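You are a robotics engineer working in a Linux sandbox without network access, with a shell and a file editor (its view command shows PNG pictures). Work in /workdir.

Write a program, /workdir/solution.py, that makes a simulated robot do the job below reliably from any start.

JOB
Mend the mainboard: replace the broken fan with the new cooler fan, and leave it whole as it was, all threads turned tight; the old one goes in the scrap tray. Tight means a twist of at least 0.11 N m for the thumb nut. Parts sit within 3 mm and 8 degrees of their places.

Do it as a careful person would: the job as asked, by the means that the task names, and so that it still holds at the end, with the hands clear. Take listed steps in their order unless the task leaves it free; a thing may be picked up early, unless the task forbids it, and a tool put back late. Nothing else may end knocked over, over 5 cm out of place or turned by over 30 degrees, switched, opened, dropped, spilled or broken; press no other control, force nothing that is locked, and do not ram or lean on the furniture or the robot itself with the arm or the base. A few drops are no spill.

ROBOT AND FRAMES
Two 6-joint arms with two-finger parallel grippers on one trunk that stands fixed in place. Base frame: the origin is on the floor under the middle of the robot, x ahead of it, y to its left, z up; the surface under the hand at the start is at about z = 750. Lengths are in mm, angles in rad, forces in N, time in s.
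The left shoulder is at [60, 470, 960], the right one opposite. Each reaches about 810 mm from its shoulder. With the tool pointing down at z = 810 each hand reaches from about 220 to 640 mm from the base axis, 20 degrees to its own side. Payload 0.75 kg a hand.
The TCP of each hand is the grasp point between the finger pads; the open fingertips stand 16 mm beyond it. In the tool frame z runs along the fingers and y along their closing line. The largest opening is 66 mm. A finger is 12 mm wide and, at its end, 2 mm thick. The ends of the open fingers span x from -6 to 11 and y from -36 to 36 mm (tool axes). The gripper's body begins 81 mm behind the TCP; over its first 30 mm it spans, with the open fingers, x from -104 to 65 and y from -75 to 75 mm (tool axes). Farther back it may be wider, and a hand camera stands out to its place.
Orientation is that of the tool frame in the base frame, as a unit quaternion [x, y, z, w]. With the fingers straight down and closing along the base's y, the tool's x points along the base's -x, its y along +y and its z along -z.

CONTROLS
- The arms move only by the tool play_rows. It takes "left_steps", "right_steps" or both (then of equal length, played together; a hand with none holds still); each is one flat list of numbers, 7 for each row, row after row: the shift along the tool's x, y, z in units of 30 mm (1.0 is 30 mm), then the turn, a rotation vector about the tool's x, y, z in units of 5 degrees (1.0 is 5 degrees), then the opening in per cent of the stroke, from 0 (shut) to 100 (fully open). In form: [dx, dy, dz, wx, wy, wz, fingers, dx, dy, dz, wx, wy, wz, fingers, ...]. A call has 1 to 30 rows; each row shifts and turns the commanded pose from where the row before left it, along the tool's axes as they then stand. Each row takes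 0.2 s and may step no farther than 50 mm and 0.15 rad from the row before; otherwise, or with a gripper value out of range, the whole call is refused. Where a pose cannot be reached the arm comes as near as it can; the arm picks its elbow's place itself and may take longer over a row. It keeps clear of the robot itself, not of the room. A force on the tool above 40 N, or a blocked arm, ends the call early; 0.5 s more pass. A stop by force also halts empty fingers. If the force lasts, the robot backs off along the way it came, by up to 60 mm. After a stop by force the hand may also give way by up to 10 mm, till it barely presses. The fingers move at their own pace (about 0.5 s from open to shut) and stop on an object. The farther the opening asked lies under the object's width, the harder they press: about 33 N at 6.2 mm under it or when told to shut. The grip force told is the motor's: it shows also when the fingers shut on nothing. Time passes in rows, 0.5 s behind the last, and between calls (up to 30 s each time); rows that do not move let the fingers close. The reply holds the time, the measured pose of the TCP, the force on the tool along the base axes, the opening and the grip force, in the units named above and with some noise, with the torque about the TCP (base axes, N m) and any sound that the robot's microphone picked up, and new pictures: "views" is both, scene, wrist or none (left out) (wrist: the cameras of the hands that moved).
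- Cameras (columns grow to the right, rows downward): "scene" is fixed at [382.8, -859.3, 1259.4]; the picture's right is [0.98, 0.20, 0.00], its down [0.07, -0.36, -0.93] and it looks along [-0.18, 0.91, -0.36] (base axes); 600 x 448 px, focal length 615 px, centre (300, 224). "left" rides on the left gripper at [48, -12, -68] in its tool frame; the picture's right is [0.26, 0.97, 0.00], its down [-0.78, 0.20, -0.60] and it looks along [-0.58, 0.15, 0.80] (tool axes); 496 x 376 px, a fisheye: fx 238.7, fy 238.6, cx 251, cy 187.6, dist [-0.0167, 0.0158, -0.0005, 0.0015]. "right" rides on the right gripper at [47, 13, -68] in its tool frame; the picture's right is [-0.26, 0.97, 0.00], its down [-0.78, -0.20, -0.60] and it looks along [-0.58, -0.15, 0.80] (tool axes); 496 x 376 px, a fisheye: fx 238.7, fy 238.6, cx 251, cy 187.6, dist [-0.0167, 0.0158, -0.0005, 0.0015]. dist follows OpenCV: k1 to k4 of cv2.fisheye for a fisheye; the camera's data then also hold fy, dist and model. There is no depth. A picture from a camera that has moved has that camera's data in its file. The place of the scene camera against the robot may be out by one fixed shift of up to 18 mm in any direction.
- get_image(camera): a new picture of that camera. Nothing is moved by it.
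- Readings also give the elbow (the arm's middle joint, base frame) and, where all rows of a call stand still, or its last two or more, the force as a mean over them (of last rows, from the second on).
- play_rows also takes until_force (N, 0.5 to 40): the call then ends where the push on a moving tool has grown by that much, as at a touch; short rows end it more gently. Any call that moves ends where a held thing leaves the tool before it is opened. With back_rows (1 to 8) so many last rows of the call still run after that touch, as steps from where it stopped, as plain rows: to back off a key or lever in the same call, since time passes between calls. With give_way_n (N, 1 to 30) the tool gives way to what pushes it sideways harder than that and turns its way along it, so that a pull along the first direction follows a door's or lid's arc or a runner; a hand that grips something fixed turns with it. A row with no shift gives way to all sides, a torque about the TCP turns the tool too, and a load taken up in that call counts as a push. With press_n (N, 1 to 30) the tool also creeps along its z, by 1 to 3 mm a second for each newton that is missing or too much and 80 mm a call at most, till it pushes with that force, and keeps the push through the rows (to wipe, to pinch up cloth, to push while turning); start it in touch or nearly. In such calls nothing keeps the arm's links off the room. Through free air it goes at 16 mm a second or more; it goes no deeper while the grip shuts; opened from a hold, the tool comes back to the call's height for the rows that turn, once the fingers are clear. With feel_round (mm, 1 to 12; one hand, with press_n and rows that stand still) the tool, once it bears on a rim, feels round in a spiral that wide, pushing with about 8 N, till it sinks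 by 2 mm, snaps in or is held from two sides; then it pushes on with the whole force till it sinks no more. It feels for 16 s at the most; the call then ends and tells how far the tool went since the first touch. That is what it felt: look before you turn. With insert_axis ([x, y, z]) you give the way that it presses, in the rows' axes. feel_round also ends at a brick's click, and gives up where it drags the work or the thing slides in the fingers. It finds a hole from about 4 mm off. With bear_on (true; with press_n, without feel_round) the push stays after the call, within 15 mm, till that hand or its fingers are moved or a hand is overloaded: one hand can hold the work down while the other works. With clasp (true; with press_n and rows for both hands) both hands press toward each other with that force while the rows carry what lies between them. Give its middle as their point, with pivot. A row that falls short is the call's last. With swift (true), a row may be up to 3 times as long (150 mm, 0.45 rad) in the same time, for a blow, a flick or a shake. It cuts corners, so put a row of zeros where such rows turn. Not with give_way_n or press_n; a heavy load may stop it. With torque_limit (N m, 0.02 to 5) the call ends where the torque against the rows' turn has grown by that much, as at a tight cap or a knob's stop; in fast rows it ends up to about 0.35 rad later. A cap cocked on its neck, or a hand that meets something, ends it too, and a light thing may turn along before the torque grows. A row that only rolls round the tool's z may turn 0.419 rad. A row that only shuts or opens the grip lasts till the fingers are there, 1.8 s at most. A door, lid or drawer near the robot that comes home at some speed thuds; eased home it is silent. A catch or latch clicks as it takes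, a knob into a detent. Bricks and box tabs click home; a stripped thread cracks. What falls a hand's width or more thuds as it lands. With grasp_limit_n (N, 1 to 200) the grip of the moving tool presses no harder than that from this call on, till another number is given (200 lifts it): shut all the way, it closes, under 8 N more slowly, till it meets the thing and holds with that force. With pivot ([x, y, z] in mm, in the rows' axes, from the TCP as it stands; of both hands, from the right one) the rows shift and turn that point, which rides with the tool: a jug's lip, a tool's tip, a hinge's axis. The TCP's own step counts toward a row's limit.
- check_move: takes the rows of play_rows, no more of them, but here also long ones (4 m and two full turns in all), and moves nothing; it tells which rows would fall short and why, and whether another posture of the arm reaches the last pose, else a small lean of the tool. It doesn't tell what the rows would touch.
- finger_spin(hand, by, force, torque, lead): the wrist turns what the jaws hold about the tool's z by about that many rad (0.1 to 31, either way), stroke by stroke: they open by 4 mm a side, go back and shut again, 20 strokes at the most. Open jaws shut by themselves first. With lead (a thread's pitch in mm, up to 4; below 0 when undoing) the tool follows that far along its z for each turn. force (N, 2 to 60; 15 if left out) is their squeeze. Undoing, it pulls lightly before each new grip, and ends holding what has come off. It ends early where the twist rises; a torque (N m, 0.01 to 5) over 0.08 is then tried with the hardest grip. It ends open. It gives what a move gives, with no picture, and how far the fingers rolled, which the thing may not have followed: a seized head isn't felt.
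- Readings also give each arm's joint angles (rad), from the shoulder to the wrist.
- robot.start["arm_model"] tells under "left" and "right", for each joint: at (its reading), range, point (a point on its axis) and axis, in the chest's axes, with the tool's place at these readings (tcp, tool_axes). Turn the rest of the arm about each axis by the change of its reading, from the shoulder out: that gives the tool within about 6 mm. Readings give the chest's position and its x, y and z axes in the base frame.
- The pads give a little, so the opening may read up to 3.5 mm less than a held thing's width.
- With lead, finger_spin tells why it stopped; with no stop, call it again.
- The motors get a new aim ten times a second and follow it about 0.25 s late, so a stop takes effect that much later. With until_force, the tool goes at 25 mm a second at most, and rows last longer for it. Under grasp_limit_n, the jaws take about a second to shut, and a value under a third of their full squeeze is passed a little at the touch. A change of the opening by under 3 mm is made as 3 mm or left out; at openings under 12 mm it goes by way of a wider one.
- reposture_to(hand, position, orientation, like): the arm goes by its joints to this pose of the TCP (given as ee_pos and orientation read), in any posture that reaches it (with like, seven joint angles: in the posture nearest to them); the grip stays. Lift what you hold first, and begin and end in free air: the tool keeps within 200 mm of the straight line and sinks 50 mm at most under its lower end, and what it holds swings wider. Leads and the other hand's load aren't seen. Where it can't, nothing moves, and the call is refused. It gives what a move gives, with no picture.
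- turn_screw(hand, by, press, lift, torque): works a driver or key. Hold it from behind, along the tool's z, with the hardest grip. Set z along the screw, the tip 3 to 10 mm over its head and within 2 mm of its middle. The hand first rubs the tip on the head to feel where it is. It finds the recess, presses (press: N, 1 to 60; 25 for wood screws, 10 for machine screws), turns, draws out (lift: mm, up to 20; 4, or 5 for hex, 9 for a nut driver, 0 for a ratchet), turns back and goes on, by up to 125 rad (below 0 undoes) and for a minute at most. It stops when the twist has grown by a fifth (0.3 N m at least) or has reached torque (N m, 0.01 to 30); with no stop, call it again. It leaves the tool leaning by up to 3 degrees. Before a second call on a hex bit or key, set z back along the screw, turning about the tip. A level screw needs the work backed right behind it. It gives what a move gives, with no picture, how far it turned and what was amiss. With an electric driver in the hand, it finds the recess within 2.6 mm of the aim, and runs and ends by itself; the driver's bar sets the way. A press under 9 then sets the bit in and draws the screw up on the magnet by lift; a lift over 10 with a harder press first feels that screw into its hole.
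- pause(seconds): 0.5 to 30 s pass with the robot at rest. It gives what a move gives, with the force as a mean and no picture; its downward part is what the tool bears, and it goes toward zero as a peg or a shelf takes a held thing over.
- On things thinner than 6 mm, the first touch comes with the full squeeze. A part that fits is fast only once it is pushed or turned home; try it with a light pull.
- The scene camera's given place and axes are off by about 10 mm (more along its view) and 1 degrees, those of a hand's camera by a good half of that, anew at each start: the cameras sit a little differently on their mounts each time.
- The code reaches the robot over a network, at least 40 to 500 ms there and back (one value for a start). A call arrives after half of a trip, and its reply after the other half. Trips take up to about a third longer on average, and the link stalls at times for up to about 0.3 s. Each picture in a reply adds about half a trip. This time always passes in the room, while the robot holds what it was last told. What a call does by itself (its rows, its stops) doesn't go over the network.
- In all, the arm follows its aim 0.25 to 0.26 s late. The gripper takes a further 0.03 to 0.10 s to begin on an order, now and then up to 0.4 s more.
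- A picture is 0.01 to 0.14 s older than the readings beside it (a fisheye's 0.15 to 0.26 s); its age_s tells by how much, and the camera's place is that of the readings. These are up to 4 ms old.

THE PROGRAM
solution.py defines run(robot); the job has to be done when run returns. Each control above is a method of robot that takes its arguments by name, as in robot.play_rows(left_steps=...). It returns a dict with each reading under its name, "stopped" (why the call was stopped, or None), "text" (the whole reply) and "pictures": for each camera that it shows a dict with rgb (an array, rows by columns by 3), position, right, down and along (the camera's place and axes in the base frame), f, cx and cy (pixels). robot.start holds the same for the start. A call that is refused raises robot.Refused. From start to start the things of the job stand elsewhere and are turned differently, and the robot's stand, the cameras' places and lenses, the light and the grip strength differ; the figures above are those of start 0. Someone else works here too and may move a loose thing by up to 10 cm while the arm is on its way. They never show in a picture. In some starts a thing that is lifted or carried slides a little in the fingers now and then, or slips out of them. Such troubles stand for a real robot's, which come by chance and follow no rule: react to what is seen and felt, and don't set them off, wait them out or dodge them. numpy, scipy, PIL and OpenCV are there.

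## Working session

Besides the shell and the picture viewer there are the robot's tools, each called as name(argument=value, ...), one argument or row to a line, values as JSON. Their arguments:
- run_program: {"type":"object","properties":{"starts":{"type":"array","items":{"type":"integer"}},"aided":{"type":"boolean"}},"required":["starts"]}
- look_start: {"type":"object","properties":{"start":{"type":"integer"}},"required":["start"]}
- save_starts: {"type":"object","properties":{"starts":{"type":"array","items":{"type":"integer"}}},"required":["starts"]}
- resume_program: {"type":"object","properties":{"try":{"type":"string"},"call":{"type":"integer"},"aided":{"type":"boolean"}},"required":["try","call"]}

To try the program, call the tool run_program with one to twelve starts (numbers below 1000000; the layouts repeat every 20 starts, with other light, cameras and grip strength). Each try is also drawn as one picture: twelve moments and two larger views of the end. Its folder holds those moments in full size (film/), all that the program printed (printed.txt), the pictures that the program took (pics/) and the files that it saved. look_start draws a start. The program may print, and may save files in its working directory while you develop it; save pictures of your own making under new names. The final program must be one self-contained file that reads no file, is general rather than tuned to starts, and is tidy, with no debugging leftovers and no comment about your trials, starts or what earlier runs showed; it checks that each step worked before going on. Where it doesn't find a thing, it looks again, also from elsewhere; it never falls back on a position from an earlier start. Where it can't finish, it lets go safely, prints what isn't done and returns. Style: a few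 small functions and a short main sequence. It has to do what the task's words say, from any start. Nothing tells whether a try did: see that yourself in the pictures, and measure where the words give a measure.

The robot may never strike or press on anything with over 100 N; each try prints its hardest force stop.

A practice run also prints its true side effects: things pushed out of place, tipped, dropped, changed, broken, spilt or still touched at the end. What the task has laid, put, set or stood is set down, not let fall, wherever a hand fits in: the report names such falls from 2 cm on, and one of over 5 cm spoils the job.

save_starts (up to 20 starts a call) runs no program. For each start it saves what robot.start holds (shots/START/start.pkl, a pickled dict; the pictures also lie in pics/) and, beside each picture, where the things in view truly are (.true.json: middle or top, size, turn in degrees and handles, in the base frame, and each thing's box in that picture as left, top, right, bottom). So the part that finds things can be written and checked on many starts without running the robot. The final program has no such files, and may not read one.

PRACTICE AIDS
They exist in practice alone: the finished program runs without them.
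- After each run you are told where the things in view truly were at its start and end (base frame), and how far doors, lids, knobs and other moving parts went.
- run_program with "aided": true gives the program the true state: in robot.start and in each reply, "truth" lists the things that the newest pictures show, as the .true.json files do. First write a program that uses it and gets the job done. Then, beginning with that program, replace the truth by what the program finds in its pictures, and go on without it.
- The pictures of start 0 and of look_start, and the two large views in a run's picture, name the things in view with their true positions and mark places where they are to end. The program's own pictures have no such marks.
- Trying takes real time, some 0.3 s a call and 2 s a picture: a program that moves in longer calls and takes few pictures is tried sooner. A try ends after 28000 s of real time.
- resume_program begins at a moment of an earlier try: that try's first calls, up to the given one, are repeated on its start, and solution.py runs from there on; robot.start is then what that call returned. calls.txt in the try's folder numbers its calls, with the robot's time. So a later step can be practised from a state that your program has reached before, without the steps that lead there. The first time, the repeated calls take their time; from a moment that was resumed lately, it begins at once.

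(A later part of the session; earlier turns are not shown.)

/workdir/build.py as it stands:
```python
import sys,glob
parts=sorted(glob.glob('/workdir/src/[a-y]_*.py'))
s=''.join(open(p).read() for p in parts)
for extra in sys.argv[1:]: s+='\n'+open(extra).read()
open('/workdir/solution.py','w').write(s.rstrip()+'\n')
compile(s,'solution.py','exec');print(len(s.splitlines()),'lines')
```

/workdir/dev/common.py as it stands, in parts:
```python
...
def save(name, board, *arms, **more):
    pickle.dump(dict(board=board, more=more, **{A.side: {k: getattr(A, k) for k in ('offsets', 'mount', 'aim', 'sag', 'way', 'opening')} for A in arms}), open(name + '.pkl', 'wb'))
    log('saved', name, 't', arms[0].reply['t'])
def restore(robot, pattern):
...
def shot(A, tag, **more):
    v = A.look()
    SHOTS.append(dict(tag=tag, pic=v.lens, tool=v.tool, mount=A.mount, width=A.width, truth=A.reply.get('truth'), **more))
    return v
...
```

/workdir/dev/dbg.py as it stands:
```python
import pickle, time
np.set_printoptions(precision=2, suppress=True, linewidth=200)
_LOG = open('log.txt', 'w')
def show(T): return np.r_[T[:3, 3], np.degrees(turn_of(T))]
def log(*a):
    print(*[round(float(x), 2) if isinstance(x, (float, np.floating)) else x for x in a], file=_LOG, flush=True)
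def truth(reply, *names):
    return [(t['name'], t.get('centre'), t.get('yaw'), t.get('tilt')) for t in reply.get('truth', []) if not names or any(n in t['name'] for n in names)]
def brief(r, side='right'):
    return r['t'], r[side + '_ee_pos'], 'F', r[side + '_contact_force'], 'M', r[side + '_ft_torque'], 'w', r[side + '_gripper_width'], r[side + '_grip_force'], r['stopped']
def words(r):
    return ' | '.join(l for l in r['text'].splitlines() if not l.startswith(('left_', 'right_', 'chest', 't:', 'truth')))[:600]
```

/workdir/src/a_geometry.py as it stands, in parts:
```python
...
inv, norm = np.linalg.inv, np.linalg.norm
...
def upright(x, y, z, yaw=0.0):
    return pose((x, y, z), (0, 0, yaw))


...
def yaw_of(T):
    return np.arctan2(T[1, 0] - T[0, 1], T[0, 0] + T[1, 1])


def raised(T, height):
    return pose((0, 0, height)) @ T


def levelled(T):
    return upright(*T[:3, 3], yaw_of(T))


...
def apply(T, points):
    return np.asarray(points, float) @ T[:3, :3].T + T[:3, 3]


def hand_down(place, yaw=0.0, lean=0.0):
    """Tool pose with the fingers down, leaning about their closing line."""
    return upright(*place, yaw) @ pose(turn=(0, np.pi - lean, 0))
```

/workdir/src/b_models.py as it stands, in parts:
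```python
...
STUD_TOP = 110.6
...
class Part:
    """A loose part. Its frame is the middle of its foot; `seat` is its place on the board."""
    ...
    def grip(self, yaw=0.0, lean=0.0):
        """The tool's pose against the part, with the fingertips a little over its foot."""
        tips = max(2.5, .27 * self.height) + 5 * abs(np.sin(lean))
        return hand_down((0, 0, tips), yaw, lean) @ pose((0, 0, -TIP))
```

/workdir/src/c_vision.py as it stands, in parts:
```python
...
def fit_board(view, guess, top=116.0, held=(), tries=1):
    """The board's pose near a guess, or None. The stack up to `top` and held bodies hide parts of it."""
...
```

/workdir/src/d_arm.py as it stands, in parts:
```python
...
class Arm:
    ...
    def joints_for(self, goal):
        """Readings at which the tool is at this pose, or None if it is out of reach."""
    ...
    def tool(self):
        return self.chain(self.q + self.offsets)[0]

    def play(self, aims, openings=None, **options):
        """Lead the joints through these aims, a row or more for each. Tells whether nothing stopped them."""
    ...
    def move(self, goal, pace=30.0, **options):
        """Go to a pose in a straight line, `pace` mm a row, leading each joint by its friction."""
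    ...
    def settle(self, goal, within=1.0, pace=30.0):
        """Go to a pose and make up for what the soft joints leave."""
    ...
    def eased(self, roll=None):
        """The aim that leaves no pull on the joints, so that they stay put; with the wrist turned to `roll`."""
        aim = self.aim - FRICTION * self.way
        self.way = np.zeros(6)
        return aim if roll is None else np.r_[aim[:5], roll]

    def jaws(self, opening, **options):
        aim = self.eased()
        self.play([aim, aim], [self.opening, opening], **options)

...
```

```bash
cd /workdir; cat runs/015_start0/log.txt | cut -c1-330
```

```text
['stopped', 'text', 't', 'left_ee_pos', 'left_orientation', 'left_contact_force', 'left_ft_torque', 'left_gripper_width', 'left_grip_force', 'left_joint angles', 'left_elbow', 'right_ee_pos', 'right_orientation', 'right_contact_force', 'right_ft_torque', 'right_gripper_width', 'right_grip_force', 'right_joint angles', 'right_elb
lying 0.95 [ 328.74 -433.47  748.25   -0.08   -0.46   -0.05]
503.1 [325.4, -432.3, 769.5] F [-0.5, -0.1, 0.1] M [-0.05, 0.0, 0.03] w 48.7 32.7 None
see 0.85 0.96 held [ 0.37 -0.33  0.22 -0.34 -0.21  0.34] board [-0.49 -0.99 -0.07  0.04  0.2   0.07] rel [  0.65  -4.42 125.1   -1.5    0.03   0.27]
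see 0.85 0.96 held [ 0.01 -0.02  0.01  0.02  0.01 -0.08] board [ 0.21 -0.05  0.31  0.07 -0.09 -0.06] rel [  0.1   -0.46 114.24  -0.09   0.19  -0.12]
fan own hover 7 [ -0.22  -0.56 112.53  -0.21  -0.1    0.06] F [-1.3, -0.9, -3.1] M [-0.1, 0.19, -0.02] w 48.7 32.6 None t 521.0
touch [ -0.69  -0.48 106.25   0.06   0.08   0.1 ] F [1.4, 2.0, 3.7] M [-0.14, 0.04, 0.01] w 48.7 32.9 None t 522.4
see 0.89 0.95 held [ 0.06 -0.01 -0.04 -0.18 -0.15  0.07] board [-0.19  0.18 -0.25 -0.    0.02 -0.05] rel [ -0.52  -0.61 106.3   -0.09  -0.11  -0.01]
aim-q [  7.67 -17.05  -5.38  16.62   6.04   1.3 ] [  7.39 -16.06  -5.86  17.3    7.28   0.81]
see 0.83 0.95 held [-0.05  0.01 -0.03 -0.11  0.18 -0.01] board [ 0.02  0.01  0.2  -0.03  0.07  0.06] rel [  0.3    0.49 114.78  -0.27  -0.16  -0.09]
fan feel hover 4 [ -0.3    0.42 112.51   0.14   0.02  -0.08] F [-2.1, -4.1, 0.0] M [-0.03, -0.08, 0.04] w 48.7 32.4 None t 531.4
right joints allow a turn about the tool's z of: [2.094, -3.84] | the right tool went since the first touch: [0.9, 1.4, -1.2]
felt [  2.87   5.35 108.54   2.8   -0.24   4.  ] F [-6.8, 5.4, 12.3] M [0.57, 0.25, 0.18] w 48.7 33.0 None t 548.9
see 0.84 0.95 held [ 0.14 -0.04  0.08 -0.05 -0.99 -0.1 ] board [ 0.44 -0.16 -0.44  0.05 -0.13  0.01] rel [  2.88   5.6  109.11   2.73  -1.09   3.86]
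aim-q [ 43.15 -29.27 -10.24  43.34   2.2  -18.39] [  5.93 -25.31  -9.51  36.54   4.89 -14.25]
see 0.85 0.94 held [-0.03  0.01  0.23  0.15 -0.06  0.23] board [ 0.7  -5.57 -0.2  -0.12  0.07 -1.48] rel [ -1.94   3.73 113.67   0.02   0.08   1.58]
fan own hover 8 [ -0.16  -0.65 112.36  -0.14   0.09   0.22] F [3.0, 4.2, -0.9] M [0.05, -0.17, 0.02] w 48.7 33.0 None t 565.4
touch [  1.27  -2.67 110.25   0.07   0.12  -0.76] F [-2.8, -0.4, 26.8] M [-0.36, -0.05, 0.08] w 48.7 32.8 None t 566.7
  seek [  1.26  -2.61 110.29  -0.     0.18  -0.87] F [-8.5, -9.9, 24.5] M [0.03, -0.14, -0.07] w 48.7 33.0 None t 567.7
  seek [  1.61  -1.9  110.21   0.     0.11  -0.08] F [-7.6, -10.7, 23.3] M [0.36, 0.28, 0.0] w 48.7 32.6 None t 568.7
  seek [  1.67  -1.73 110.34  -0.03  -0.    -0.08] F [-5.7, -10.6, 24.9] M [0.13, 0.39, 0.05] w 48.7 32.9 None t 569.7
  seek [  1.96  -1.44 110.21  -0.22   0.02   0.04] F [-7.0, -13.8, 24.4] M [0.31, 0.2, 0.12] w 48.7 33.3 None t 570.6
  seek [  2.41  -0.67 110.17  -0.07  -0.17  -0.07] F [-3.6, -9.5, 28.1] M [-0.08, 0.36, 0.1] w 48.7 33.2 None t 571.6
  seek [  2.47  -0.34 110.14  -0.03  -0.25  -0.21] F [-1.3, -9.0, 25.7] M [-0.25, 0.21, 0.08] w 48.7 33.6 None t 572.6
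  seek [  2.39   0.01 110.17   0.04  -0.28  -0.2 ] F [2.1, -4.7, 28.6] M [-0.22, 0.25, 0.1] w 48.7 33.5 None t 573.6
  seek [  2.29   0.29 110.18   0.06  -0.28  -0.18] F [3.0, -3.3, 26.6] M [-0.33, 0.03, 0.13] w 48.7 33.4 None t 574.6
  seek [ -0.9    0.26 100.47  -0.47   0.38  -0.07] F [8.5, 4.1, 4.4] M [-0.15, -0.06, 0.04] w 48.7 32.9 None t 575.6
see 0.78 0.95 held [ 0.09  0.11 -0.08  0.08 -0.12  0.08] board [-0.1   0.52  0.43  0.01  0.06  0.04] rel [-0.91 -0.1  99.51 -0.4   0.26 -0.05]
aim-q [ 38.97 -45.54 -14.38  41.73   6.14 -18.34] [ 38.04 -39.47 -14.37  44.95   4.22 -19.46]
see 0.85 0.96 held [-0.02 -0.02  0.21 -0.04 -0.24 -0.09] board [-0.46 -0.74  0.06 -0.09 -0.02  0.01] rel [  0.39  -1.37 114.81  -0.18  -0.31  -0.17]
fan feel hover 3 [  0.13  -0.19 112.02  -0.02  -0.     0.02] F [2.8, 3.5, -1.7] M [-0.11, 0.15, -0.03] w 48.7 32.4 None t 587.2
right joints allow a turn about the tool's z of: [2.094, -3.84] | the right tool went since the first touch: [-1.4, 2.1, -0.5]
felt [  1.33   5.5  109.71   2.14  -1.29   5.04] F [2.9, 7.2, 9.4] M [0.23, -0.04, 0.03] w 48.7 33.1 None t 604.8
see 0.83 0.95 held [ 0.14  0.01 -0.06  0.31 -0.68  0.1 ] board [ 0.73  1.05  0.02  0.16 -0.09 -0.03] rel [  0.76   4.69 109.71   2.28  -1.83   5.11]
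[('mainboard', [289.0, -150.0, 805.0], -91.0, 0), ('cooler fan', [345.0, 142.0, 757.0], -86.0, 0), ('fan grille', [250.0, -345.0, 754.0], -90.0, 0), ('broken fan', [288.0, -155.0, 879.0], -87.0, 0)]
lying 0.98 [ 254.57 -433.66  748.35    0.22    0.32   -0.42]
623.8 [252.4, -431.7, 768.9] F [2.8, 0.1, 0.0] M [-0.02, 0.21, 0.03] w 3.4 32.9 None
```

View /workdir/runs/015_start0/film.png

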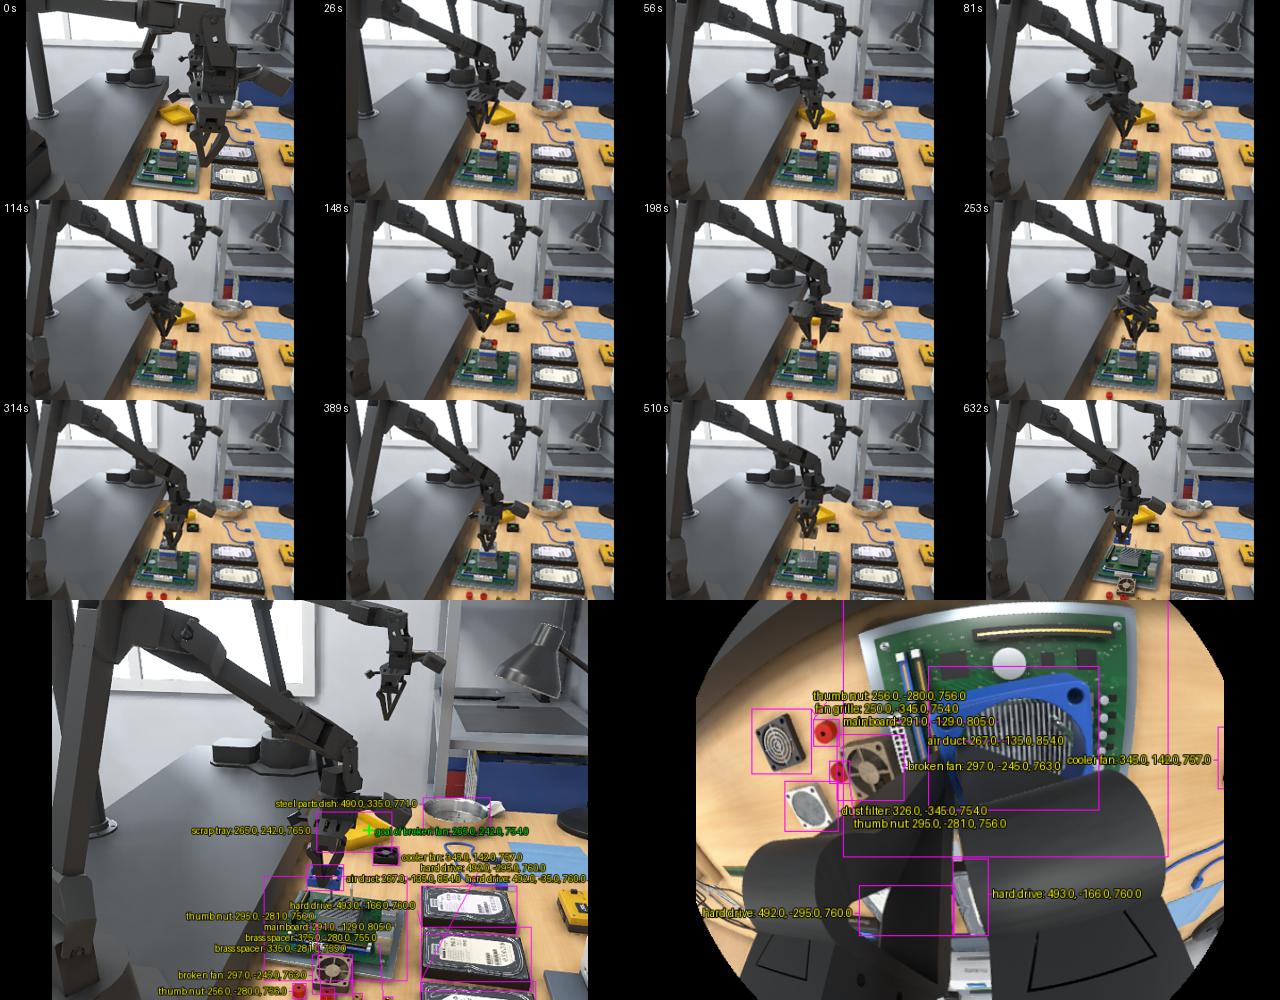

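```bash
cd /workdir && cat > dev/e6.py <<'E'
def main(robot):
    R, L, board = restore(robot, '/workdir/runs/013_*/end.pkl')
    bx, by = board[:2, 3]
    parts = dict(fan=(Part('fan', 25, 15, (0, 0, 47.6)), (330, by - 285)), duct=(Part('duct', 25, 14, (0, 0, 62.6)), (255, by - 285)),
                 filter=(Part('filter', 25, 9, (0, 0, 76.6)), (330, by - 200)), grille=(Part('grille', 25, 8, (0, 0, 85.6)), (255, by - 200)),
                 spacer=(Part('spacer', 6.5, 10, (-20, 20, 93.6)), (340, by - 135)), spacer2=(Part('spacer', 6.5, 10, (20, -20, 93.6)), (380, by - 135)),
                 nut=(Part('nut', 9, 12, (20, -20, 103.6)), (300, by - 135)))
    def tell(tag, held): log(tag, show(inv(board) @ R.tool @ held), *brief(R.reply)[2:9], 't', R.reply['t'])
    def fit(v, p, guess, sp):
        return v.fit(guess, p.shape, [sp, sp, 2, .01, .02, 1e-4 if p.round else .05], (10, 7, 5, 3, 2, 1.5), v.clear)
    def see(p, held):
        nonlocal board
        v = shot(R, p.name + ' held', board=board)
        T, share = fit(v, p, v.tool @ held, 3)
        b = fit_board(v, board, 111, [apply(T, p.body)], 5)
        log('     see', share, v.share, 'held', show(inv(held) @ inv(v.tool) @ T), 'board', show(inv(board) @ b), 'rel', show(inv(b) @ T))
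        board = b
        return inv(v.tool) @ T
    def fetch(p, xy):
        T = upright(*xy, board[2, 3]); R.opening = min(66, 2 * p.half + 14)
        R.move(raised(T @ p.grip(), 130)); R.move(raised(T @ p.grip(), 35))
        T, share = fit(shot(R, p.name + ' lying'), p, T, 5); log('lying', share, show(T)); T = levelled(T)
        R.settle(T @ p.grip(), 1, 10); R.jaws(0, grasp_limit_n=200); log(*brief(R.reply))
        R.move(raised(R.tool, 125)); return inv(p.grip())
    rng = np.random.default_rng(1)
    for name, (p, xy) in parts.items():
        held = fetch(p, xy)
        at = lambda z, dx=0, dy=0: board @ upright(p.seat[0, 3] + dx, p.seat[1, 3] + dy, z) @ inv(held)
        R.move(at(STUD_TOP + 18)); held = see(p, held)
        offs = (1.6, 1.2, .8, 0) if name in ('fan', 'spacer', 'nut') else (0,)
        for off in offs:
            a = rng.uniform(0, 7); d = off * np.array([np.cos(a), np.sin(a)])
            R.settle(at(STUD_TOP + 4), 1.5, 6); held = see(p, held)
            R.settle(at(STUD_TOP + 2, *d), .7, 6); tell('%s off %.1f hover %d' % (name, off, R.count), held)
            R.move(at(STUD_TOP - 4.5, *d), 2); tell('touch', held)
            for k in range(20):
                z = (inv(board) @ R.tool @ held)[2, 3]
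                if z < STUD_TOP - (1.8 if name == 'nut' else 2.6): break
                r, a = .2 * np.sqrt(k), 2.4 * k
                end = R.joints_for(at(z, r * np.cos(a), r * np.sin(a)))
                R.play([R.aim + 1.0 * (end - R.q)] * 2); tell('  seek', held)
            z = (inv(board) @ R.tool @ held)[2, 3]
            held = see(p, held)
            if off: R.move(at(STUD_TOP + 5), 4)
        if z > STUD_TOP - 1.8: return
        if name != 'nut':
            for z in np.linspace(z, p.seat[2, 3] - 1.5, int((z - p.seat[2, 3]) / 10) + 2)[1:]:
                R.move(at(z), 4); tell('down %.1f' % z, held)
            held = see(p, held)
        R.jaws(min(66, 2 * p.half + 12))
        R.move(raised(R.tool, 150 + board[2, 3] - R.tool[2, 3]), 10); shot(R, 'after'); log(truth(R.reply, 'mainb', name[:6]))
    save('end', board, R, L)
E
python3 build.py dev/dbg.py dev/common.py dev/e6.py
```

```text
578 lines
```

resume_program(
  try="013_start0",
  call=261,
  aided=true,
)

```text
start 0: the program ran to its end; ended at 968 s after 403 calls; force stops 0; side effects: none; picture: runs/016_start0/film.png
truly, at the start (base frame, mm): mainboard middle [288.0, -144.0, 805.0], turned -90.0 degrees; cooler fan middle [345.0, 142.0, 757.0], turned -86.0 degrees; air duct middle [288.0, -144.0, 820.0], turned -90.0 degrees; dust filter middle [288.0, -144.0, 831.0], turned -90.0 degrees; fan grille middle [288.0, -144.0, 840.0], turned -90.0 degrees; brass spacer middle [268.0, -124.0, 849.0], turned -90.0 degrees; brass spacer middle [308.0, -164.0, 849.0], turned -90.0 degrees; thumb nut middle [268.0, -124.0, 860.0], turned -90.0 degrees; thumb nut middle [308.0, -164.0, 860.0], turned -90.0 degrees; broken fan middle [288.0, -144.0, 805.0], turned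 -90.0 degrees; scrap top [265.0, 242.0, 754.0], turned 133.0 degrees; hard drive middle [492.0, -35.0, 760.0], turned -88.0 degrees; cross screwdriver middle [435.0, -455.0, 765.0], turned -86.0 degrees; usb stick middle [500.0, -470.0, 754.0], turned -80.0 degrees; dock erase button middle [559.0, -475.0, 777.0], slid to -0.0 (shut 0.0, open 2.0); patch lead middle [502.0, 159.0, 753.0]
truly, at the end (base frame, mm): mainboard middle [287.0, -147.0, 805.0], turned -90.0 degrees; cooler fan middle [345.0, 142.0, 757.0], turned -86.0 degrees; air duct middle [287.0, -147.0, 820.0], turned -90.0 degrees; dust filter middle [287.0, -147.0, 831.0], turned -90.0 degrees; fan grille middle [287.0, -147.0, 840.0], turned -90.0 degrees; brass spacer middle [267.0, -127.0, 849.0], turned -90.0 degrees; brass spacer middle [307.0, -167.0, 849.0], turned -90.0 degrees; thumb nut middle [256.0, -280.0, 756.0], turned 46.0 degrees; thumb nut middle [307.0, -167.0, 864.0], turned 17.0 degrees; broken fan middle [287.0, -147.0, 805.0], turned -90.0 degrees; scrap top [265.0, 242.0, 754.0], turned 133.0 degrees; hard drive middle [493.0, -166.0, 760.0], turned -91.0 degrees; hard drive middle [492.0, -35.0, 760.0], turned -88.0 degrees; hard drive middle [492.0, -295.0, 760.0], turned -89.0 degrees; steel parts dish middle [490.0, 335.0, 771.0], turned -90.0 degrees; scrap tray middle [265.0, 242.0, 765.0], turned 133.0 degrees
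truly, parts that move: dock erase button slides from 0 (shut) to 2 (open) mm: -0 at the start, -0 to -0 on the way, -0 at the end; dock clone button slides from 0 (shut) to 2 (open) mm: -0 at the start, -0 to -0 on the way, -0 at the end; dock test button slides from 0 (shut) to 2 (open) mm: -0 at the start, -0 to -0 on the way, -0 at the end; label print button slides from 0 (shut) to 2 (open) mm: -0 at the start, -0 to -0 on the way, -0 at the end
```

```bash
cd /workdir; cat runs/016_start0/log.txt | tail -n +2 | sed -e 's/  */ /g' -e 's/ M \[[^]]*\]//' -e 's/ w [0-9.]* [0-9.]*//' -e 's/ held \[[^]]*\]//'| cut -c1-170
```

```text
lying 0.9 [ 328.92 -433.23 748.21 0.06 -0.26 -0.06]
510.9 [325.2, -430.8, 769.5] F [0.3, 0.1, -0.6] None
 see 0.84 0.96 board [-0.31 -1.01 0.04 0.06 0.14 0.03] rel [ 0.29 -5.81 125.3 -1.22 -0.39 0.29]
 see 0.81 0.95 board [ 0.9 -0.23 0.02 -0.03 -0.17 0.09] rel [ 0.23 -0.46 115.4 -0.12 0.04 0.19]
fan off 1.6 hover 4 [ -1.2 -1.03 112.44 -0.1 -0.02 0.03] F [-4.0, -6.2, 1.0] t 533.8
touch [ -0.89 -0.39 104.11 -0.2 0.04 0.06] F [1.8, 2.6, 3.3] t 535.4
 see 0.87 0.94 board [-0.76 0.33 0.04 0.03 0.02 -0.16] rel [ -0.3 -0.51 104.23 -0.12 -0.26 0.13]
 see 0.77 0.96 board [ 0.14 -0.25 -0.29 0. 0.09 0.04] rel [ -0.46 0.42 115.91 -0.19 0.07 -0.23]
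fan off 1.2 hover 3 [ 1.74 0.64 112.64 -0.09 0.02 0.02] F [-1.7, -1.2, -1.3] t 545.3
touch [ 1.84 1.25 110.25 0.32 -0.28 0.04] F [-0.5, -1.4, 10.6] t 546.9
 seek [ 1.92 1.14 110.03 0.31 -0.3 -0.07] F [3.4, 4.9, 11.1] t 547.9
 seek [ 1.49 0.83 110.06 0.18 -0.37 0.51] F [2.2, 3.2, 6.3] t 548.8
 seek [ -0.98 -0.57 107.74 -0.42 0.27 -0.18] F [2.2, 1.9, 1.9] t 549.8
 see 0.84 0.94 board [-0.35 0.18 0.59 0.05 0.06 -0.02] rel [ -0.57 -0.47 107.69 -0.16 0.06 0.03]
 see 0.79 0.94 board [ 0.21 -0.19 -0.19 0.01 0.03 -0.02] rel [ 0.67 0.72 114.28 0.07 0.15 -0.04]
fan off 0.8 hover 8 [ 0.21 0.29 112.75 -0.06 0.04 -0.06] F [0.1, 1.2, -3.6] t 562.5
touch [ 0.54 0.41 106.87 0.12 -0.2 0.42] F [1.7, 1.1, 2.6] t 564.1
 see 0.84 0.94 board [-0.19 0.15 -0.28 0.01 0.09 -0.12] rel [ 0.3 -0.11 107.2 0.3 -0.44 0.37]
 see 0.81 0.97 board [ 0.14 0.07 0.28 -0.02 -0.18 -0.03] rel [ 1.47 -0.73 113.59 0.01 0.47 0.01]
fan off 0.0 hover 9 [ 0.1 -0.27 112.87 -0.06 0.03 -0.01] F [1.0, -0.2, 1.7] t 579.0
touch [ -0.44 0.86 106.3 0.01 -0.01 0.02] F [1.3, 1.7, 2.6] t 580.6
 see 0.87 0.95 board [-0.01 -0.68 -0.05 -0.19 0.08 0.18] rel [ -0.39 0.14 106.51 -0.27 -0.45 -0.18]
down 96.3 [ 0.36 0.8 97.01 -0.21 -0.18 -0.12] F [1.5, 1.0, 3.4] t 582.8
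down 86.2 [-0.7 0.08 85.96 0.05 -0.03 -0.11] F [1.5, 2.3, 2.9] t 584.2
down 76.2 [ 0.01 0.19 75.65 0.03 0.13 0.12] F [0.1, 1.8, 3.6] t 585.6
down 66.2 [ 0.13 0.28 66.3 -0.08 0.09 0.24] F [-0.2, 1.2, 2.8] t 586.9
down 56.1 [ 0.12 0.36 56.57 -0.05 0.03 0.27] F [1.5, 2.1, 4.0] t 588.3
down 46.1 [-0.17 0.44 47.67 0.09 -0.21 -0.06] F [0.6, 2.0, 4.0] t 589.7
 see 0.77 0.89 board [-0.26 1.14 -0.14 0.14 0.01 0.05] rel [ 0.17 -0.8 47.51 -0.08 -0.28 -0.04]
[('mainboard', [287.0, -145.0, 805.0], -89.0, 0), ('cooler fan', [345.0, 142.0, 757.0], -86.0, 0), ('fan grille', [250.0, -345.0, 754.0], -90.0, 0), ('broken fan', [287.0
lying 0.95 [ 255.43 -433.7 748.22 0.22 0.36 -0.61]
609.4 [253.2, -431.8, 769.5] F [-2.7, -0.6, 0.3] None
 see 0.89 0.97 board [-0.06 -0.48 0.02 0.02 0.04 -0.04] rel [ -6.15 -3.31 122.72 -1.35 0.23 -0.23]
 see 0.83 0.95 board [ 0.26 -0.07 0.01 0.02 -0.1 -0.06] rel [ -1.13 -0.37 114.43 0.22 0.07 -0.11]
duct off 0.0 hover 6 [ -0.04 -0.21 112.41 -0.04 0.07 0.27] F [-0.9, -0.6, -3.3] t 628.9
touch [ -0.1 -0.65 106.39 -0.15 -0.01 -0.03] F [0.3, 2.0, 3.2] t 630.5
 see 0.83 0.95 board [-0.31 0.34 -0.2 0.06 0.13 -0.01] rel [ -0.46 -0.49 106.4 0.09 0.06 0.1 ]
down 97.3 [-0.15 -0. 96.61 0.02 0.09 0.13] F [1.7, 0.7, 3.7] t 632.9
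down 88.3 [-0.37 -0.35 89.04 0.03 0.05 0.16] F [1.2, 1.9, 3.4] t 634.2
down 79.2 [-0.06 -0.32 80.12 0.03 0.04 0.31] F [0.3, 2.3, 3.7] t 635.6
down 70.2 [ 0.43 -0.21 69.8 -0.16 0.05 -0.01] F [0.3, 0.9, 2.5] t 637.0
down 61.1 [ 0.57 0.11 62.52 0.21 -0.17 -0.27] F [0.1, 0.9, 8.9] t 638.4
 see 0.79 0.96 board [ 0.33 0.75 0.1 0.03 -0.13 0.19] rel [ 0.53 -0.53 62.11 0.27 0.27 -0.48]
[('mainboard', [287.0, -145.0, 805.0], -89.0, 0), ('air duct', [288.0, -145.0, 820.0], -89.0, 0)]
lying 0.88 [ 329.7 -349.71 748.83 -0.25 0.45 0.37]
656.0 [323.6, -349.2, 769.0] F [-1.9, -1.3, -0.1] None
 see 0.96 0.96 board [-0.12 -1.15 0.05 -0.08 0.01 -0.17] rel [ -4. -2.84 123.74 -0.65 0.19 0.56]
 see 0.94 0.94 board [-0.09 0.37 0.08 0.03 -0.01 0.06] rel [ -0. -0.6 113.03 -0.26 -0.17 0.24]
filter off 0.0 hover 5 [ 0.01 -0.21 112.5 -0.07 -0.01 0.12] F [-1.2, -0.7, -3.0] t 670.6
touch [ 0.62 -0.6 105.21 -0.33 -0.12 0.06] F [0.1, 0.6, 3.0] t 672.2
 see 0.96 0.94 board [ 0.09 0.03 0.01 -0.01 0.06 0.07] rel [ -0.03 -0.82 105.18 -0.66 0.08 -0.05]
down 95.2 [ 0.72 0.02 96. -0.27 -0.22 0.27] F [-0.3, -0.1, 7.2] t 674.6
down 85.1 [-0.04 0.01 85.21 -0.13 -0.21 0.32] F [0.8, 1.5, 3.5] t 676.0
down 75.1 [-0.01 0.2 78.31 -0.01 -0.2 0.4 ] F [-0.9, -0.5, 13.8] t 677.4
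 see 0.74 0.95 board [-0.21 -0.07 0.03 -0.13 -0.09 -0.1 ] rel [ 0.47 0.29 79.75 -0.32 -5.94 -0.21]
[('mainboard', [287.0, -145.0, 805.0], -89.0, 0), ('dust filter', [288.0, -145.0, 831.0], -89.0, 0)]
lying 0.83 [ 254.61 -349.66 748.53 -0.02 0.91 -0.19]
693.7 [251.0, -349.1, 767.3] F [-0.8, -0.2, 1.2] None
 see 0.77 0.96 board [ 0.71 -0.07 0. 0.14 -0.03 -0.04] rel [ -3.84 -1.03 126.77 -0.89 0.03 0.38]
 see 0.76 0.94 board [ 0.52 0.01 -0.21 -0.05 -0.13 0.05] rel [ 0.89 1.47 114.98 0.32 -0.34 0.22]
grille off 0.0 hover 7 [ 0.05 0.34 112.65 -0.02 -0.07 0.01] F [-0.9, -1.1, -2.8] t 713.5
touch [ 0.9 0.93 108.91 0.29 -0.35 -0.21] F [-1.3, -0.6, 14.7] t 715.0
 seek [ 0.19 -0.11 104.75 -0.05 -0.06 0.26] F [0.4, 2.3, 3.0] t 716.0
 see 0.73 0.95 board [-1.02 0.19 0.43 0.04 0.14 0.01] rel [ 0.56 -0.64 104.7 -0.58 -0.02 0.19]
down 94.4 [ 1.31 0.78 94.8 -0.21 -0.21 -0.12] F [-0.9, -1.6, 15.0] t 718.3
down 84.1 [ 1.52 0.87 94.64 0.41 -0.64 -0.15] F [-6.5, -8.4, 33.6] t 719.6
 see 0.74 0.96 board [ 0.37 0.23 -0.46 0.07 0.12 0.06] rel [ 0.88 0.77 95.5 0.61 -1.21 -0.37]
[('mainboard', [287.0, -145.0, 805.0], -89.0, 0), ('fan grille', [288.0, -145.0, 840.0], -89.0, 0)]
lying 0.86 [ 340.68 -285.48 749.26 0.01 -0.46 0. ]
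740.2 [336.6, -283.4, 769.5] F [-2.0, -1.2, 0.6] None
 see 0.34 0.93 board [ 0.64 0.64 0.43 0.15 -0.31 -0.01] rel [-23.25 18.21 126.72 -0.26 0.4 0.34]
 see 0.43 0.96 board [-0.98 -1.19 -0.68 -0.21 0.3 0.1 ] rel [-19.29 21.23 113.68 0.18 -0.36 -0.2 ]
spacer off 1.6 hover 5 [-21.74 20.13 112.69 -0.05 0.07 -0.08] F [0.0, 0.8, -0.5] t 757.1
touch [-19.66 21.22 105.14 -0.03 -0.2 -0.02] F [1.1, 0.2, 3.4] t 758.7
 see 0.43 0.96 board [ 0.02 0.32 0.51 -0.04 -0.15 -0.21] rel [-19.64 20.91 104.46 0.02 -0.09 0.12]
 see 0.43 0.94 board [0.14 0.11 0.05 0.08 0.11 0.07] rel [-20.44 18.92 114.17 -0.24 0.07 -0.2 ]
spacer off 1.2 hover 2 [-21. 18.74 112.24 -0.14 -0.11 0.07] F [0.4, -0.4, -0.7] t 767.8
touch [-20.51 19.44 106.25 0.2 -0.15 -0.12] F [1.9, 1.3, 3.2] t 769.4
 see 0.43 0.96 board [ 0.13 -0.07 0.32 -0.06 -0.08 0.06] rel [-20.35 19.46 106.12 0.21 -0.05 -0.18]
 see 0.38 0.96 board [-0.35 -0.15 -0.29 0.02 0.1 -0.06] rel [-19.71 21.43 115.93 0.07 -0.17 -0.13]
spacer off 0.8 hover 8 [-19.26 20.1 111.98 0.01 0.06 0.02] F [1.6, 1.9, -3.4] t 782.3
touch [-18.72 20.87 108.92 -0.01 -0.03 0.08] F [-0.3, -1.2, 10.2] t 783.7
 seek [-19.84 19.35 105.14 -0.08 0.05 0.08] F [0.9, 2.8, 2.6] t 784.6
 see 0.38 0.96 board [-0.05 0.22 -0.04 0.07 0.09 0.01] rel [-20.13 19.11 104.98 -0.08 0.1 0.05]
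 see 0.38 0.96 board [ 0.3 -0.22 -0.02 -0.01 -0.13 0.02] rel [-19.67 20.23 114.44 0.23 0.03 0.02]
spacer off 0.0 hover 2 [-19.6 20.04 112.78 -0.13 -0.01 -0.04] F [-1.6, -2.9, -2.2] t 791.7
touch [-19.84 21.27 109.02 0.31 0.1 -0.32] F [1.5, 0.8, 8.6] t 793.3
 seek [-20.46 20.42 107.49 0.07 0.23 -0.25] F [1.1, 0.9, 2.9] t 794.3
 see 0.43 0.95 board [ 0.23 0.15 0.23 -0.09 -0.08 0.13] rel [-20.54 20.4 107.29 0.01 0.04 -0.03]
down 99.8 [-20.03 19.22 98.35 0.12 -0.27 0.04] F [1.5, 2.3, 3.4] t 796.4
down 92.1 [-20.23 20. 93.43 0.36 -0.08 -0.13] F [-3.2, -5.4, 8.8] t 797.5
 see 0.43 0.94 board [-0.12 -0.02 0.11 -0.01 -0.1 -0.14] rel [-20.8 20.72 93.74 0.28 0.49 -0.01]
[('mainboard', [287.0, -145.0, 805.0], -89.0, 0), ('brass spacer', [267.0, -125.0, 849.0], -90.0, 0), ('brass spacer', [375.0, -280.0, 755.0], -90.0, 0)]
lying 0.79 [ 380.27 -284.92 748.64 -0.06 -0.47 -0. ]
816.4 [376.1, -282.6, 768.3] F [0.6, 1.1, 1.9] None
 see 0.34 0.94 board [-0.24 -0.56 -0.48 -0.05 0.09 -0.01] rel [ 18.01 -21.23 128.89 -0.23 -0.01 0.21]
 see 0.34 0.95 board [-0.15 0.21 0.12 0.02 0.03 -0.02] rel [ 20.83 -19.54 114.31 -0.04 -0.3 -0.14]
spacer2 off 0.0 hover 2 [ 19.54 -20.1 112.72 -0.18 0.13 -0.06] F [-2.5, -3.1, -2.9] t 830.5
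touch [ 20.15 -19.65 105.67 0.09 -0.07 0.02] F [1.5, 1.4, 2.7] t 832.1
 see 0.19 0.95 board [-0.34 -0.36 -0.09 -0.11 0.04 0.07] rel [ 20.04 -20.38 105.63 0.04 -0.08 0.03]
down 98.9 [ 20.55 -20.57 99.78 -0.07 -0.23 0.03] F [0.5, 0.6, 3.0] t 834.2
down 92.1 [ 20.11 -20.52 92.71 0.03 -0.32 0.08] F [-0.8, -0.6, 5.8] t 835.3
 see 0.29 0.94 board [-0.04 0.34 0.13 0.12 0.02 -0.01] rel [ 18.47 -22.44 92.52 -0.12 -0.34 0.1 ]
[('mainboard', [287.0, -145.0, 805.0], -89.0, 0), ('brass spacer', [267.0, -125.0, 849.0], -90.0, 0), ('brass spacer', [307.0, -165.0, 849.0], -89.0, 0)]
lying 0.89 [ 299.98 -283.06 750.17 0.11 0.54 -0. ]
853.2 [295.1, -283.3, 770.4] F [-1.5, 1.2, 0.7] None
 see 0.76 0.92 board [ 0.71 -0.03 0.12 0.02 -0.05 -0.02] rel [ 16.2 -23.2 128.01 -0.54 0.7 0.2 ]
 see 0.76 0.95 board [-0.56 0.08 -0.18 -0.04 0.06 -0.01] rel [ 19.97 -19.72 114.12 -0.14 0.67 -0.12]
nut off 1.6 hover 3 [ 19.56 -18.88 112.79 0.13 0.02 -0.25] F [3.5, 5.1, -3.7] t 866.5
touch [ 19.59 -19.68 108.59 -0.1 -0.05 -0.15] F [-1.6, -2.9, 12.2] t 868.1
 see 0.72 0.94 board [ 0.14 0.05 0.04 -0.03 -0.03 0.06] rel [ 18.95 -19.61 109.33 -0.1 0.81 -0.22]
 see 0.72 0.95 board [ 0.21 -0. -0.09 0.01 0.03 -0.05] rel [ 19.3 -19.27 114. 0.25 0.39 -0.25]
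nut off 1.2 hover 2 [ 20.36 -21.19 112.2 -0.12 0.18 0.21] F [-5.4, -3.8, 1.3] t 876.9
touch [ 21.29 -20.36 111.74 0.12 -0.14 0.12] F [-2.7, -1.2, 15.7] t 878.5
 seek [ 21.7 -19.91 111.71 0.24 -0.29 -0.02] F [0.3, 0.2, 16.7] t 879.4
 seek [ 21.72 -19.84 111.81 0.32 -0.39 -0.42] F [-1.4, -2.3, 15.0] t 880.4
 seek [ 21.66 -19.91 111.8 0.3 -0.38 -0.08] F [1.5, 1.8, 12.3] t 881.4
 seek [ 21.45 -20.2 111.78 -0.1 -0.08 -0.08] F [0.5, -1.8, 11.3] t 882.4
 seek [ 21.32 -20.25 111.76 -0.11 -0.07 -0.08] F [3.7, 2.0, 13.5] t 883.4
 seek [ 21.17 -20.21 111.85 -0.07 -0.04 -0.1 ] F [4.3, 3.3, 12.6] t 884.4
 seek [ 21.02 -20.13 111.84 -0.07 -0.03 -0.09] F [3.4, 0.9, 13.8] t 885.3
 seek [ 18.79 -20.03 109.39 0.05 0.12 -0. ] F [7.5, 6.4, 10.5] t 886.3
 seek [ 18.81 -20.04 109.39 0.05 0.13 0.02] F [4.0, 3.5, 8.7] t 887.3
 seek [ 18.77 -20.01 109.39 0.04 0.12 0.09] F [2.5, 1.2, 9.8] t 888.2
 seek [ 18.74 -20.04 109.34 0.09 0.22 0.14] F [2.9, 0.5, 9.4] t 889.3
 seek [ 18.77 -20.07 109.33 0.02 0.13 0.15] F [-1.1, -1.7, 8.0] t 890.2
 seek [ 18.77 -20.07 109.33 0.02 0.13 0.15] F [-0.3, -0.4, 9.0] t 891.2
 seek [ 18.89 -19.9 109.25 -0.17 0.01 0.13] F [-0.7, -0.7, 11.3] t 892.2
 seek [ 18.93 -19.77 109.31 -0.17 -0.04 0.1 ] F [-3.1, -3.9, 11.9] t 893.2
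 seek [ 19.1 -19.81 109.29 -0.06 0.12 0.03] F [-5.2, -5.2, 11.9] t 894.2
 seek [ 19.1 -19.64 109.27 -0.09 0.25 -0.01] F [-7.4, -4.5, 13.4] t 895.1
 seek [ 19.77 -19.16 109.29 0.01 0.07 -0.15] F [-2.9, -2.1, 16.2] t 896.1
 seek [ 19.77 -19.16 109.29 0.01 0.07 -0.15] F [-1.7, 0.5, 14.6] t 897.1
 seek [ 19.84 -19.16 109.27 -0.1 -0.07 0.24] F [-3.4, -1.3, 15.2] t 898.1
 see 0.42 0.95 board [-0.18 -0.32 -0.09 -0.02 0.11 0.07] rel [ 18.94 -19.63 109.72 -0.07 0.34 0.51]
 see 0.64 0.95 board [ 0.09 0.11 0.11 -0.06 -0.12 -0.05] rel [ 19.36 -19.84 115.44 0.18 0.35 -0.07]
nut off 0.8 hover 6 [ 19.46 -20. 112.56 0. 0.11 -0.04] F [-1.7, -0.2, -1.4] t 913.9
touch [ 20.93 -18.61 112.44 0.28 -0.34 0.01] F [-0.6, -1.4, 13.7] t 915.4
 seek [ 21.13 -18.4 112.39 0.39 -0.44 0.02] F [2.0, 1.5, 14.0] t 916.4
 seek [ 21.14 -18.47 112.38 0.39 -0.43 0.02] F [2.4, 2.9, 11.9] t 917.4
 seek [ 19.17 -20.13 109.87 -0.27 0.34 -0.02] F [-0.8, -1.0, 2.4] t 918.4
 seek [ 19.25 -20.09 109.88 -0.26 0.34 0. ] F [4.1, 5.6, 8.3] t 919.4
 seek [ 19.37 -19.94 109.88 -0.07 0.17 0.02] F [2.6, 5.1, 10.3] t 920.4
 seek [ 19.41 -19.89 109.91 0.06 0.06 0.03] F [2.2, 4.9, 10.6] t 921.3
 seek [ 19.41 -19.89 109.91 0.06 0.06 0.03] F [-0.9, 2.4, 8.1] t 922.3
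 seek [ 19.3 -19.88 109.86 0.04 0.09 0.08] F [2.1, 2.6, 11.8] t 923.3
 seek [ 19.39 -19.86 109.82 0.06 0.07 0.08] F [-1.5, 1.0, 12.6] t 924.3
 seek [ 19.29 -19.73 109.8 -0.08 -0.13 0.09] F [-1.1, 1.3, 10.6] t 925.3
 seek [ 19.38 -19.82 109.79 -0.16 -0.21 0.21] F [-1.4, 1.8, 10.0] t 926.2
 seek [ 19.33 -19.77 109.8 -0.08 -0.12 0.14] F [-4.9, -0.9, 9.7] t 927.2
 seek [ 19.44 -19.91 109.75 -0.05 -0.05 0.14] F [-4.1, -1.1, 9.7] t 928.2
 seek [ 19.34 -19.83 109.75 0.04 0.06 0.14] F [-4.9, -1.2, 9.8] t 929.2
 seek [ 19.44 -19.87 109.85 0.04 0.05 0.09] F [-6.3, -3.8, 10.0] t 930.2
 seek [ 19.37 -19.75 109.85 0.08 0.09 0.07] F [-4.8, -1.1, 9.6] t 931.1
 seek [ 19.43 -19.85 109.67 0. 0.23 0.03] F [-8.1, -4.4, 8.0] t 932.1
 seek [ 19.43 -19.74 109.63 -0.06 0.25 -0.05] F [-7.7, -4.2, 8.8] t 933.1
 seek [ 19.53 -19.71 109.57 -0.04 0.26 -0.12] F [-4.4, -0.1, 13.3] t 934.1
 seek [ 19.53 -19.71 109.57 -0.04 0.26 -0.12] F [-6.1, -0.8, 12.1] t 935.1
 see 0.83 0.95 board [ 0.25 0.04 -0.09 0.13 0.06 -0.08] rel [ 18.37 -19.6 110.18 -0.22 0.55 -0.04]
 see 0.76 0.95 board [-0.62 -0.71 0.14 -0.02 -0.08 -0.26] rel [ 19.14 -19.09 114.23 0.11 0.15 0.72]
nut off 0.0 hover 11 [ 18.73 -20.66 112.3 -0.35 0.16 0.01] F [-3.6, -0.9, -2.6] t 953.0
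touch [ 18.99 -20.5 110.31 -0.14 -0. 0.03] F [-1.8, -3.9, 17.8] t 954.5
 seek [ 18.86 -20.64 110.35 -0.13 -0.01 0.03] F [-2.1, -3.3, 18.8] t 955.5
 seek [ 18.86 -20.64 110.35 -0.13 -0.01 0.03] F [-4.8, -8.2, 17.5] t 956.5
 seek [ 19.14 -20.57 110.37 0.07 0.13 0.13] F [-6.1, -6.9, 21.0] t 957.5
 seek [ 19.07 -20.46 110.37 0.11 0.16 0.11] F [-9.5, -11.5, 19.0] t 958.5
 seek [ 19.17 -20.34 110.31 0.08 0.19 0.11] F [-13.4, -14.5, 19.0] t 959.5
 seek [ 19.21 -20.48 110.26 0.02 0.16 -0.09] F [-11.3, -12.3, 20.8] t 960.4
 seek [ 19.31 -20.44 109.9 -0.01 0.18 -0.09] F [-12.1, -13.8, 20.0] t 961.4
 seek [ 19.26 -20.18 109.86 -0.01 0.19 -0.08] F [-12.8, -13.3, 19.8] t 962.4
 seek [ 19.97 -20.21 108.63 -0.2 0.01 0.12] F [-11.5, -12.3, 20.6] t 963.4
 see 0.83 0.94 board [-0.09 -1.23 -0.16 -0.07 0.04 -0.34] rel [ 18.91 -19.39 109.7 -0.3 0.29 0.68]
[('mainboard', [287.0, -147.0, 805.0], -90.0, 0), ('thumb nut', [256.0, -280.0, 756.0], 46.0, 0), ('thumb nut', [307.0, -167.0, 864.0], 17.0, 0)]
saved end t 967.6
```

```bash
cd /workdir && tail -n1 runs/016_start0/calls.txt && cat > dev/e7.py <<'E'
def main(robot):
    R, L, board = restore(robot, '/workdir/runs/016_*/end.pkl')
    def tell(tag): log(tag, apply(inv(board), R.tool[:3, 3]), 'lag %.3f' % (7 * (R.aim - R.q)[5]), 'M', R.reply['right_ft_torque'][2], 'Fz', R.reply['right_contact_force'][2], 'w', R.width, R.reply['right_grip_force'], 't', R.reply['t'], words(R.reply)[56:])
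    def see(tag):
        nonlocal board
        v = shot(R, tag); b = fit_board(v, board, 121, (), 5); board = b if b is not None else board
        log('   ', show(board), [t[1:3] for t in truth(R.reply, 'nut') if t[1][2] > 800])
    stud = (20, -20)
    R.opening = 30
    R.move(board @ hand_down((*stud, 145))); see('above')
    R.play([R.eased(-2.75)])
    yaw = yaw_of(inv(board) @ R.tool @ inv(hand_down((0, 0, 0))))
    R.settle(board @ hand_down((*stud, 123), yaw), .7, 10); tell('at')
    R.play([R.eased()], grasp_limit_n=6)
    for k in range(9):
        a = R.eased(-2.75); b = np.r_[a[:5], 2.75]
        R.play([a, a], [30, 0]); tell('shut'); R.play([b]); tell('stroke')
        R.play([b, a], [30, 30]); see('stroke')
    for force in (6, 10, 15, 22, 200):
        R.play([R.eased(0)], grasp_limit_n=force); a = R.eased()
        R.play([a, a], [30, 0]); tell('shut %d' % force)
        for k in range(14):
            R.play([R.aim + [0, 0, 0, 0, 0, .015]]); tell('  turn %.3f' % R.q[5])
        R.play([R.eased(R.q[5])]); R.jaws(30); see('after')
E
python3 build.py dev/dbg.py dev/common.py dev/e7.py
```

```text
664 967.6 s play_rows
550 lines
```

resume_program(
  try="016_start0",
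  call=664,
  aided=true,
)

```text
start 0: the program ran to its end; ended at 1162 s after 144 calls; force stops 0; side effects: mb nut is still touched; picture: runs/017_start0/film.png
truly, at the start (base frame, mm): mainboard middle [288.0, -144.0, 805.0], turned -90.0 degrees; cooler fan middle [345.0, 142.0, 757.0], turned -86.0 degrees; air duct middle [288.0, -144.0, 820.0], turned -90.0 degrees; dust filter middle [288.0, -144.0, 831.0], turned -90.0 degrees; fan grille middle [288.0, -144.0, 840.0], turned -90.0 degrees; brass spacer middle [268.0, -124.0, 849.0], turned -90.0 degrees; brass spacer middle [308.0, -164.0, 849.0], turned -90.0 degrees; thumb nut middle [268.0, -124.0, 860.0], turned -90.0 degrees; thumb nut middle [308.0, -164.0, 860.0], turned -90.0 degrees; broken fan middle [288.0, -144.0, 805.0], turned -90.0 degrees; scrap top [265.0, 242.0, 754.0], turned 133.0 degrees; hard drive middle [492.0, -35.0, 760.0], turned -88.0 degrees; cross screwdriver middle [435.0, -455.0, 765.0], turned -86.0 degrees; usb stick middle [500.0, -470.0, 754.0], turned -80.0 degrees; dock erase button middle [559.0, -475.0, 777.0], slid to -0.0 (shut 0.0, open 2.0); patch lead middle [502.0, 159.0, 753.0]
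truly, at the end (base frame, mm): mainboard middle [280.0, -161.0, 805.0], turned -97.0 degrees; cooler fan middle [345.0, 142.0, 757.0], turned -86.0 degrees; air duct middle [281.0, -161.0, 820.0], turned -97.0 degrees; dust filter middle [281.0, -161.0, 831.0], turned -97.0 degrees; fan grille middle [281.0, -161.0, 840.0], turned -97.0 degrees; brass spacer middle [263.0, -139.0, 849.0], turned -97.0 degrees; brass spacer middle [297.0, -183.0, 849.0], turned -97.0 degrees; thumb nut middle [256.0, -280.0, 756.0], turned 46.0 degrees; thumb nut middle [297.0, -183.0, 860.0], turned -46.0 degrees; broken fan middle [280.0, -161.0, 805.0], turned -97.0 degrees; scrap top [265.0, 242.0, 754.0], turned 133.0 degrees; hard drive middle [493.0, -166.0, 760.0], turned -91.0 degrees; hard drive middle [492.0, -35.0, 760.0], turned -88.0 degrees; hard drive middle [492.0, -295.0, 760.0], turned -89.0 degrees; steel parts dish middle [490.0, 335.0, 771.0], turned -90.0 degrees; scrap tray middle [265.0, 242.0, 765.0], turned 133.0 degrees
truly, parts that move: dock erase button slides from 0 (shut) to 2 (open) mm: -0 at the start, -0 to -0 on the way, -0 at the end; dock clone button slides from 0 (shut) to 2 (open) mm: -0 at the start, -0 to -0 on the way, -0 at the end; dock test button slides from 0 (shut) to 2 (open) mm: -0 at the start, -0 to -0 on the way, -0 at the end
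```

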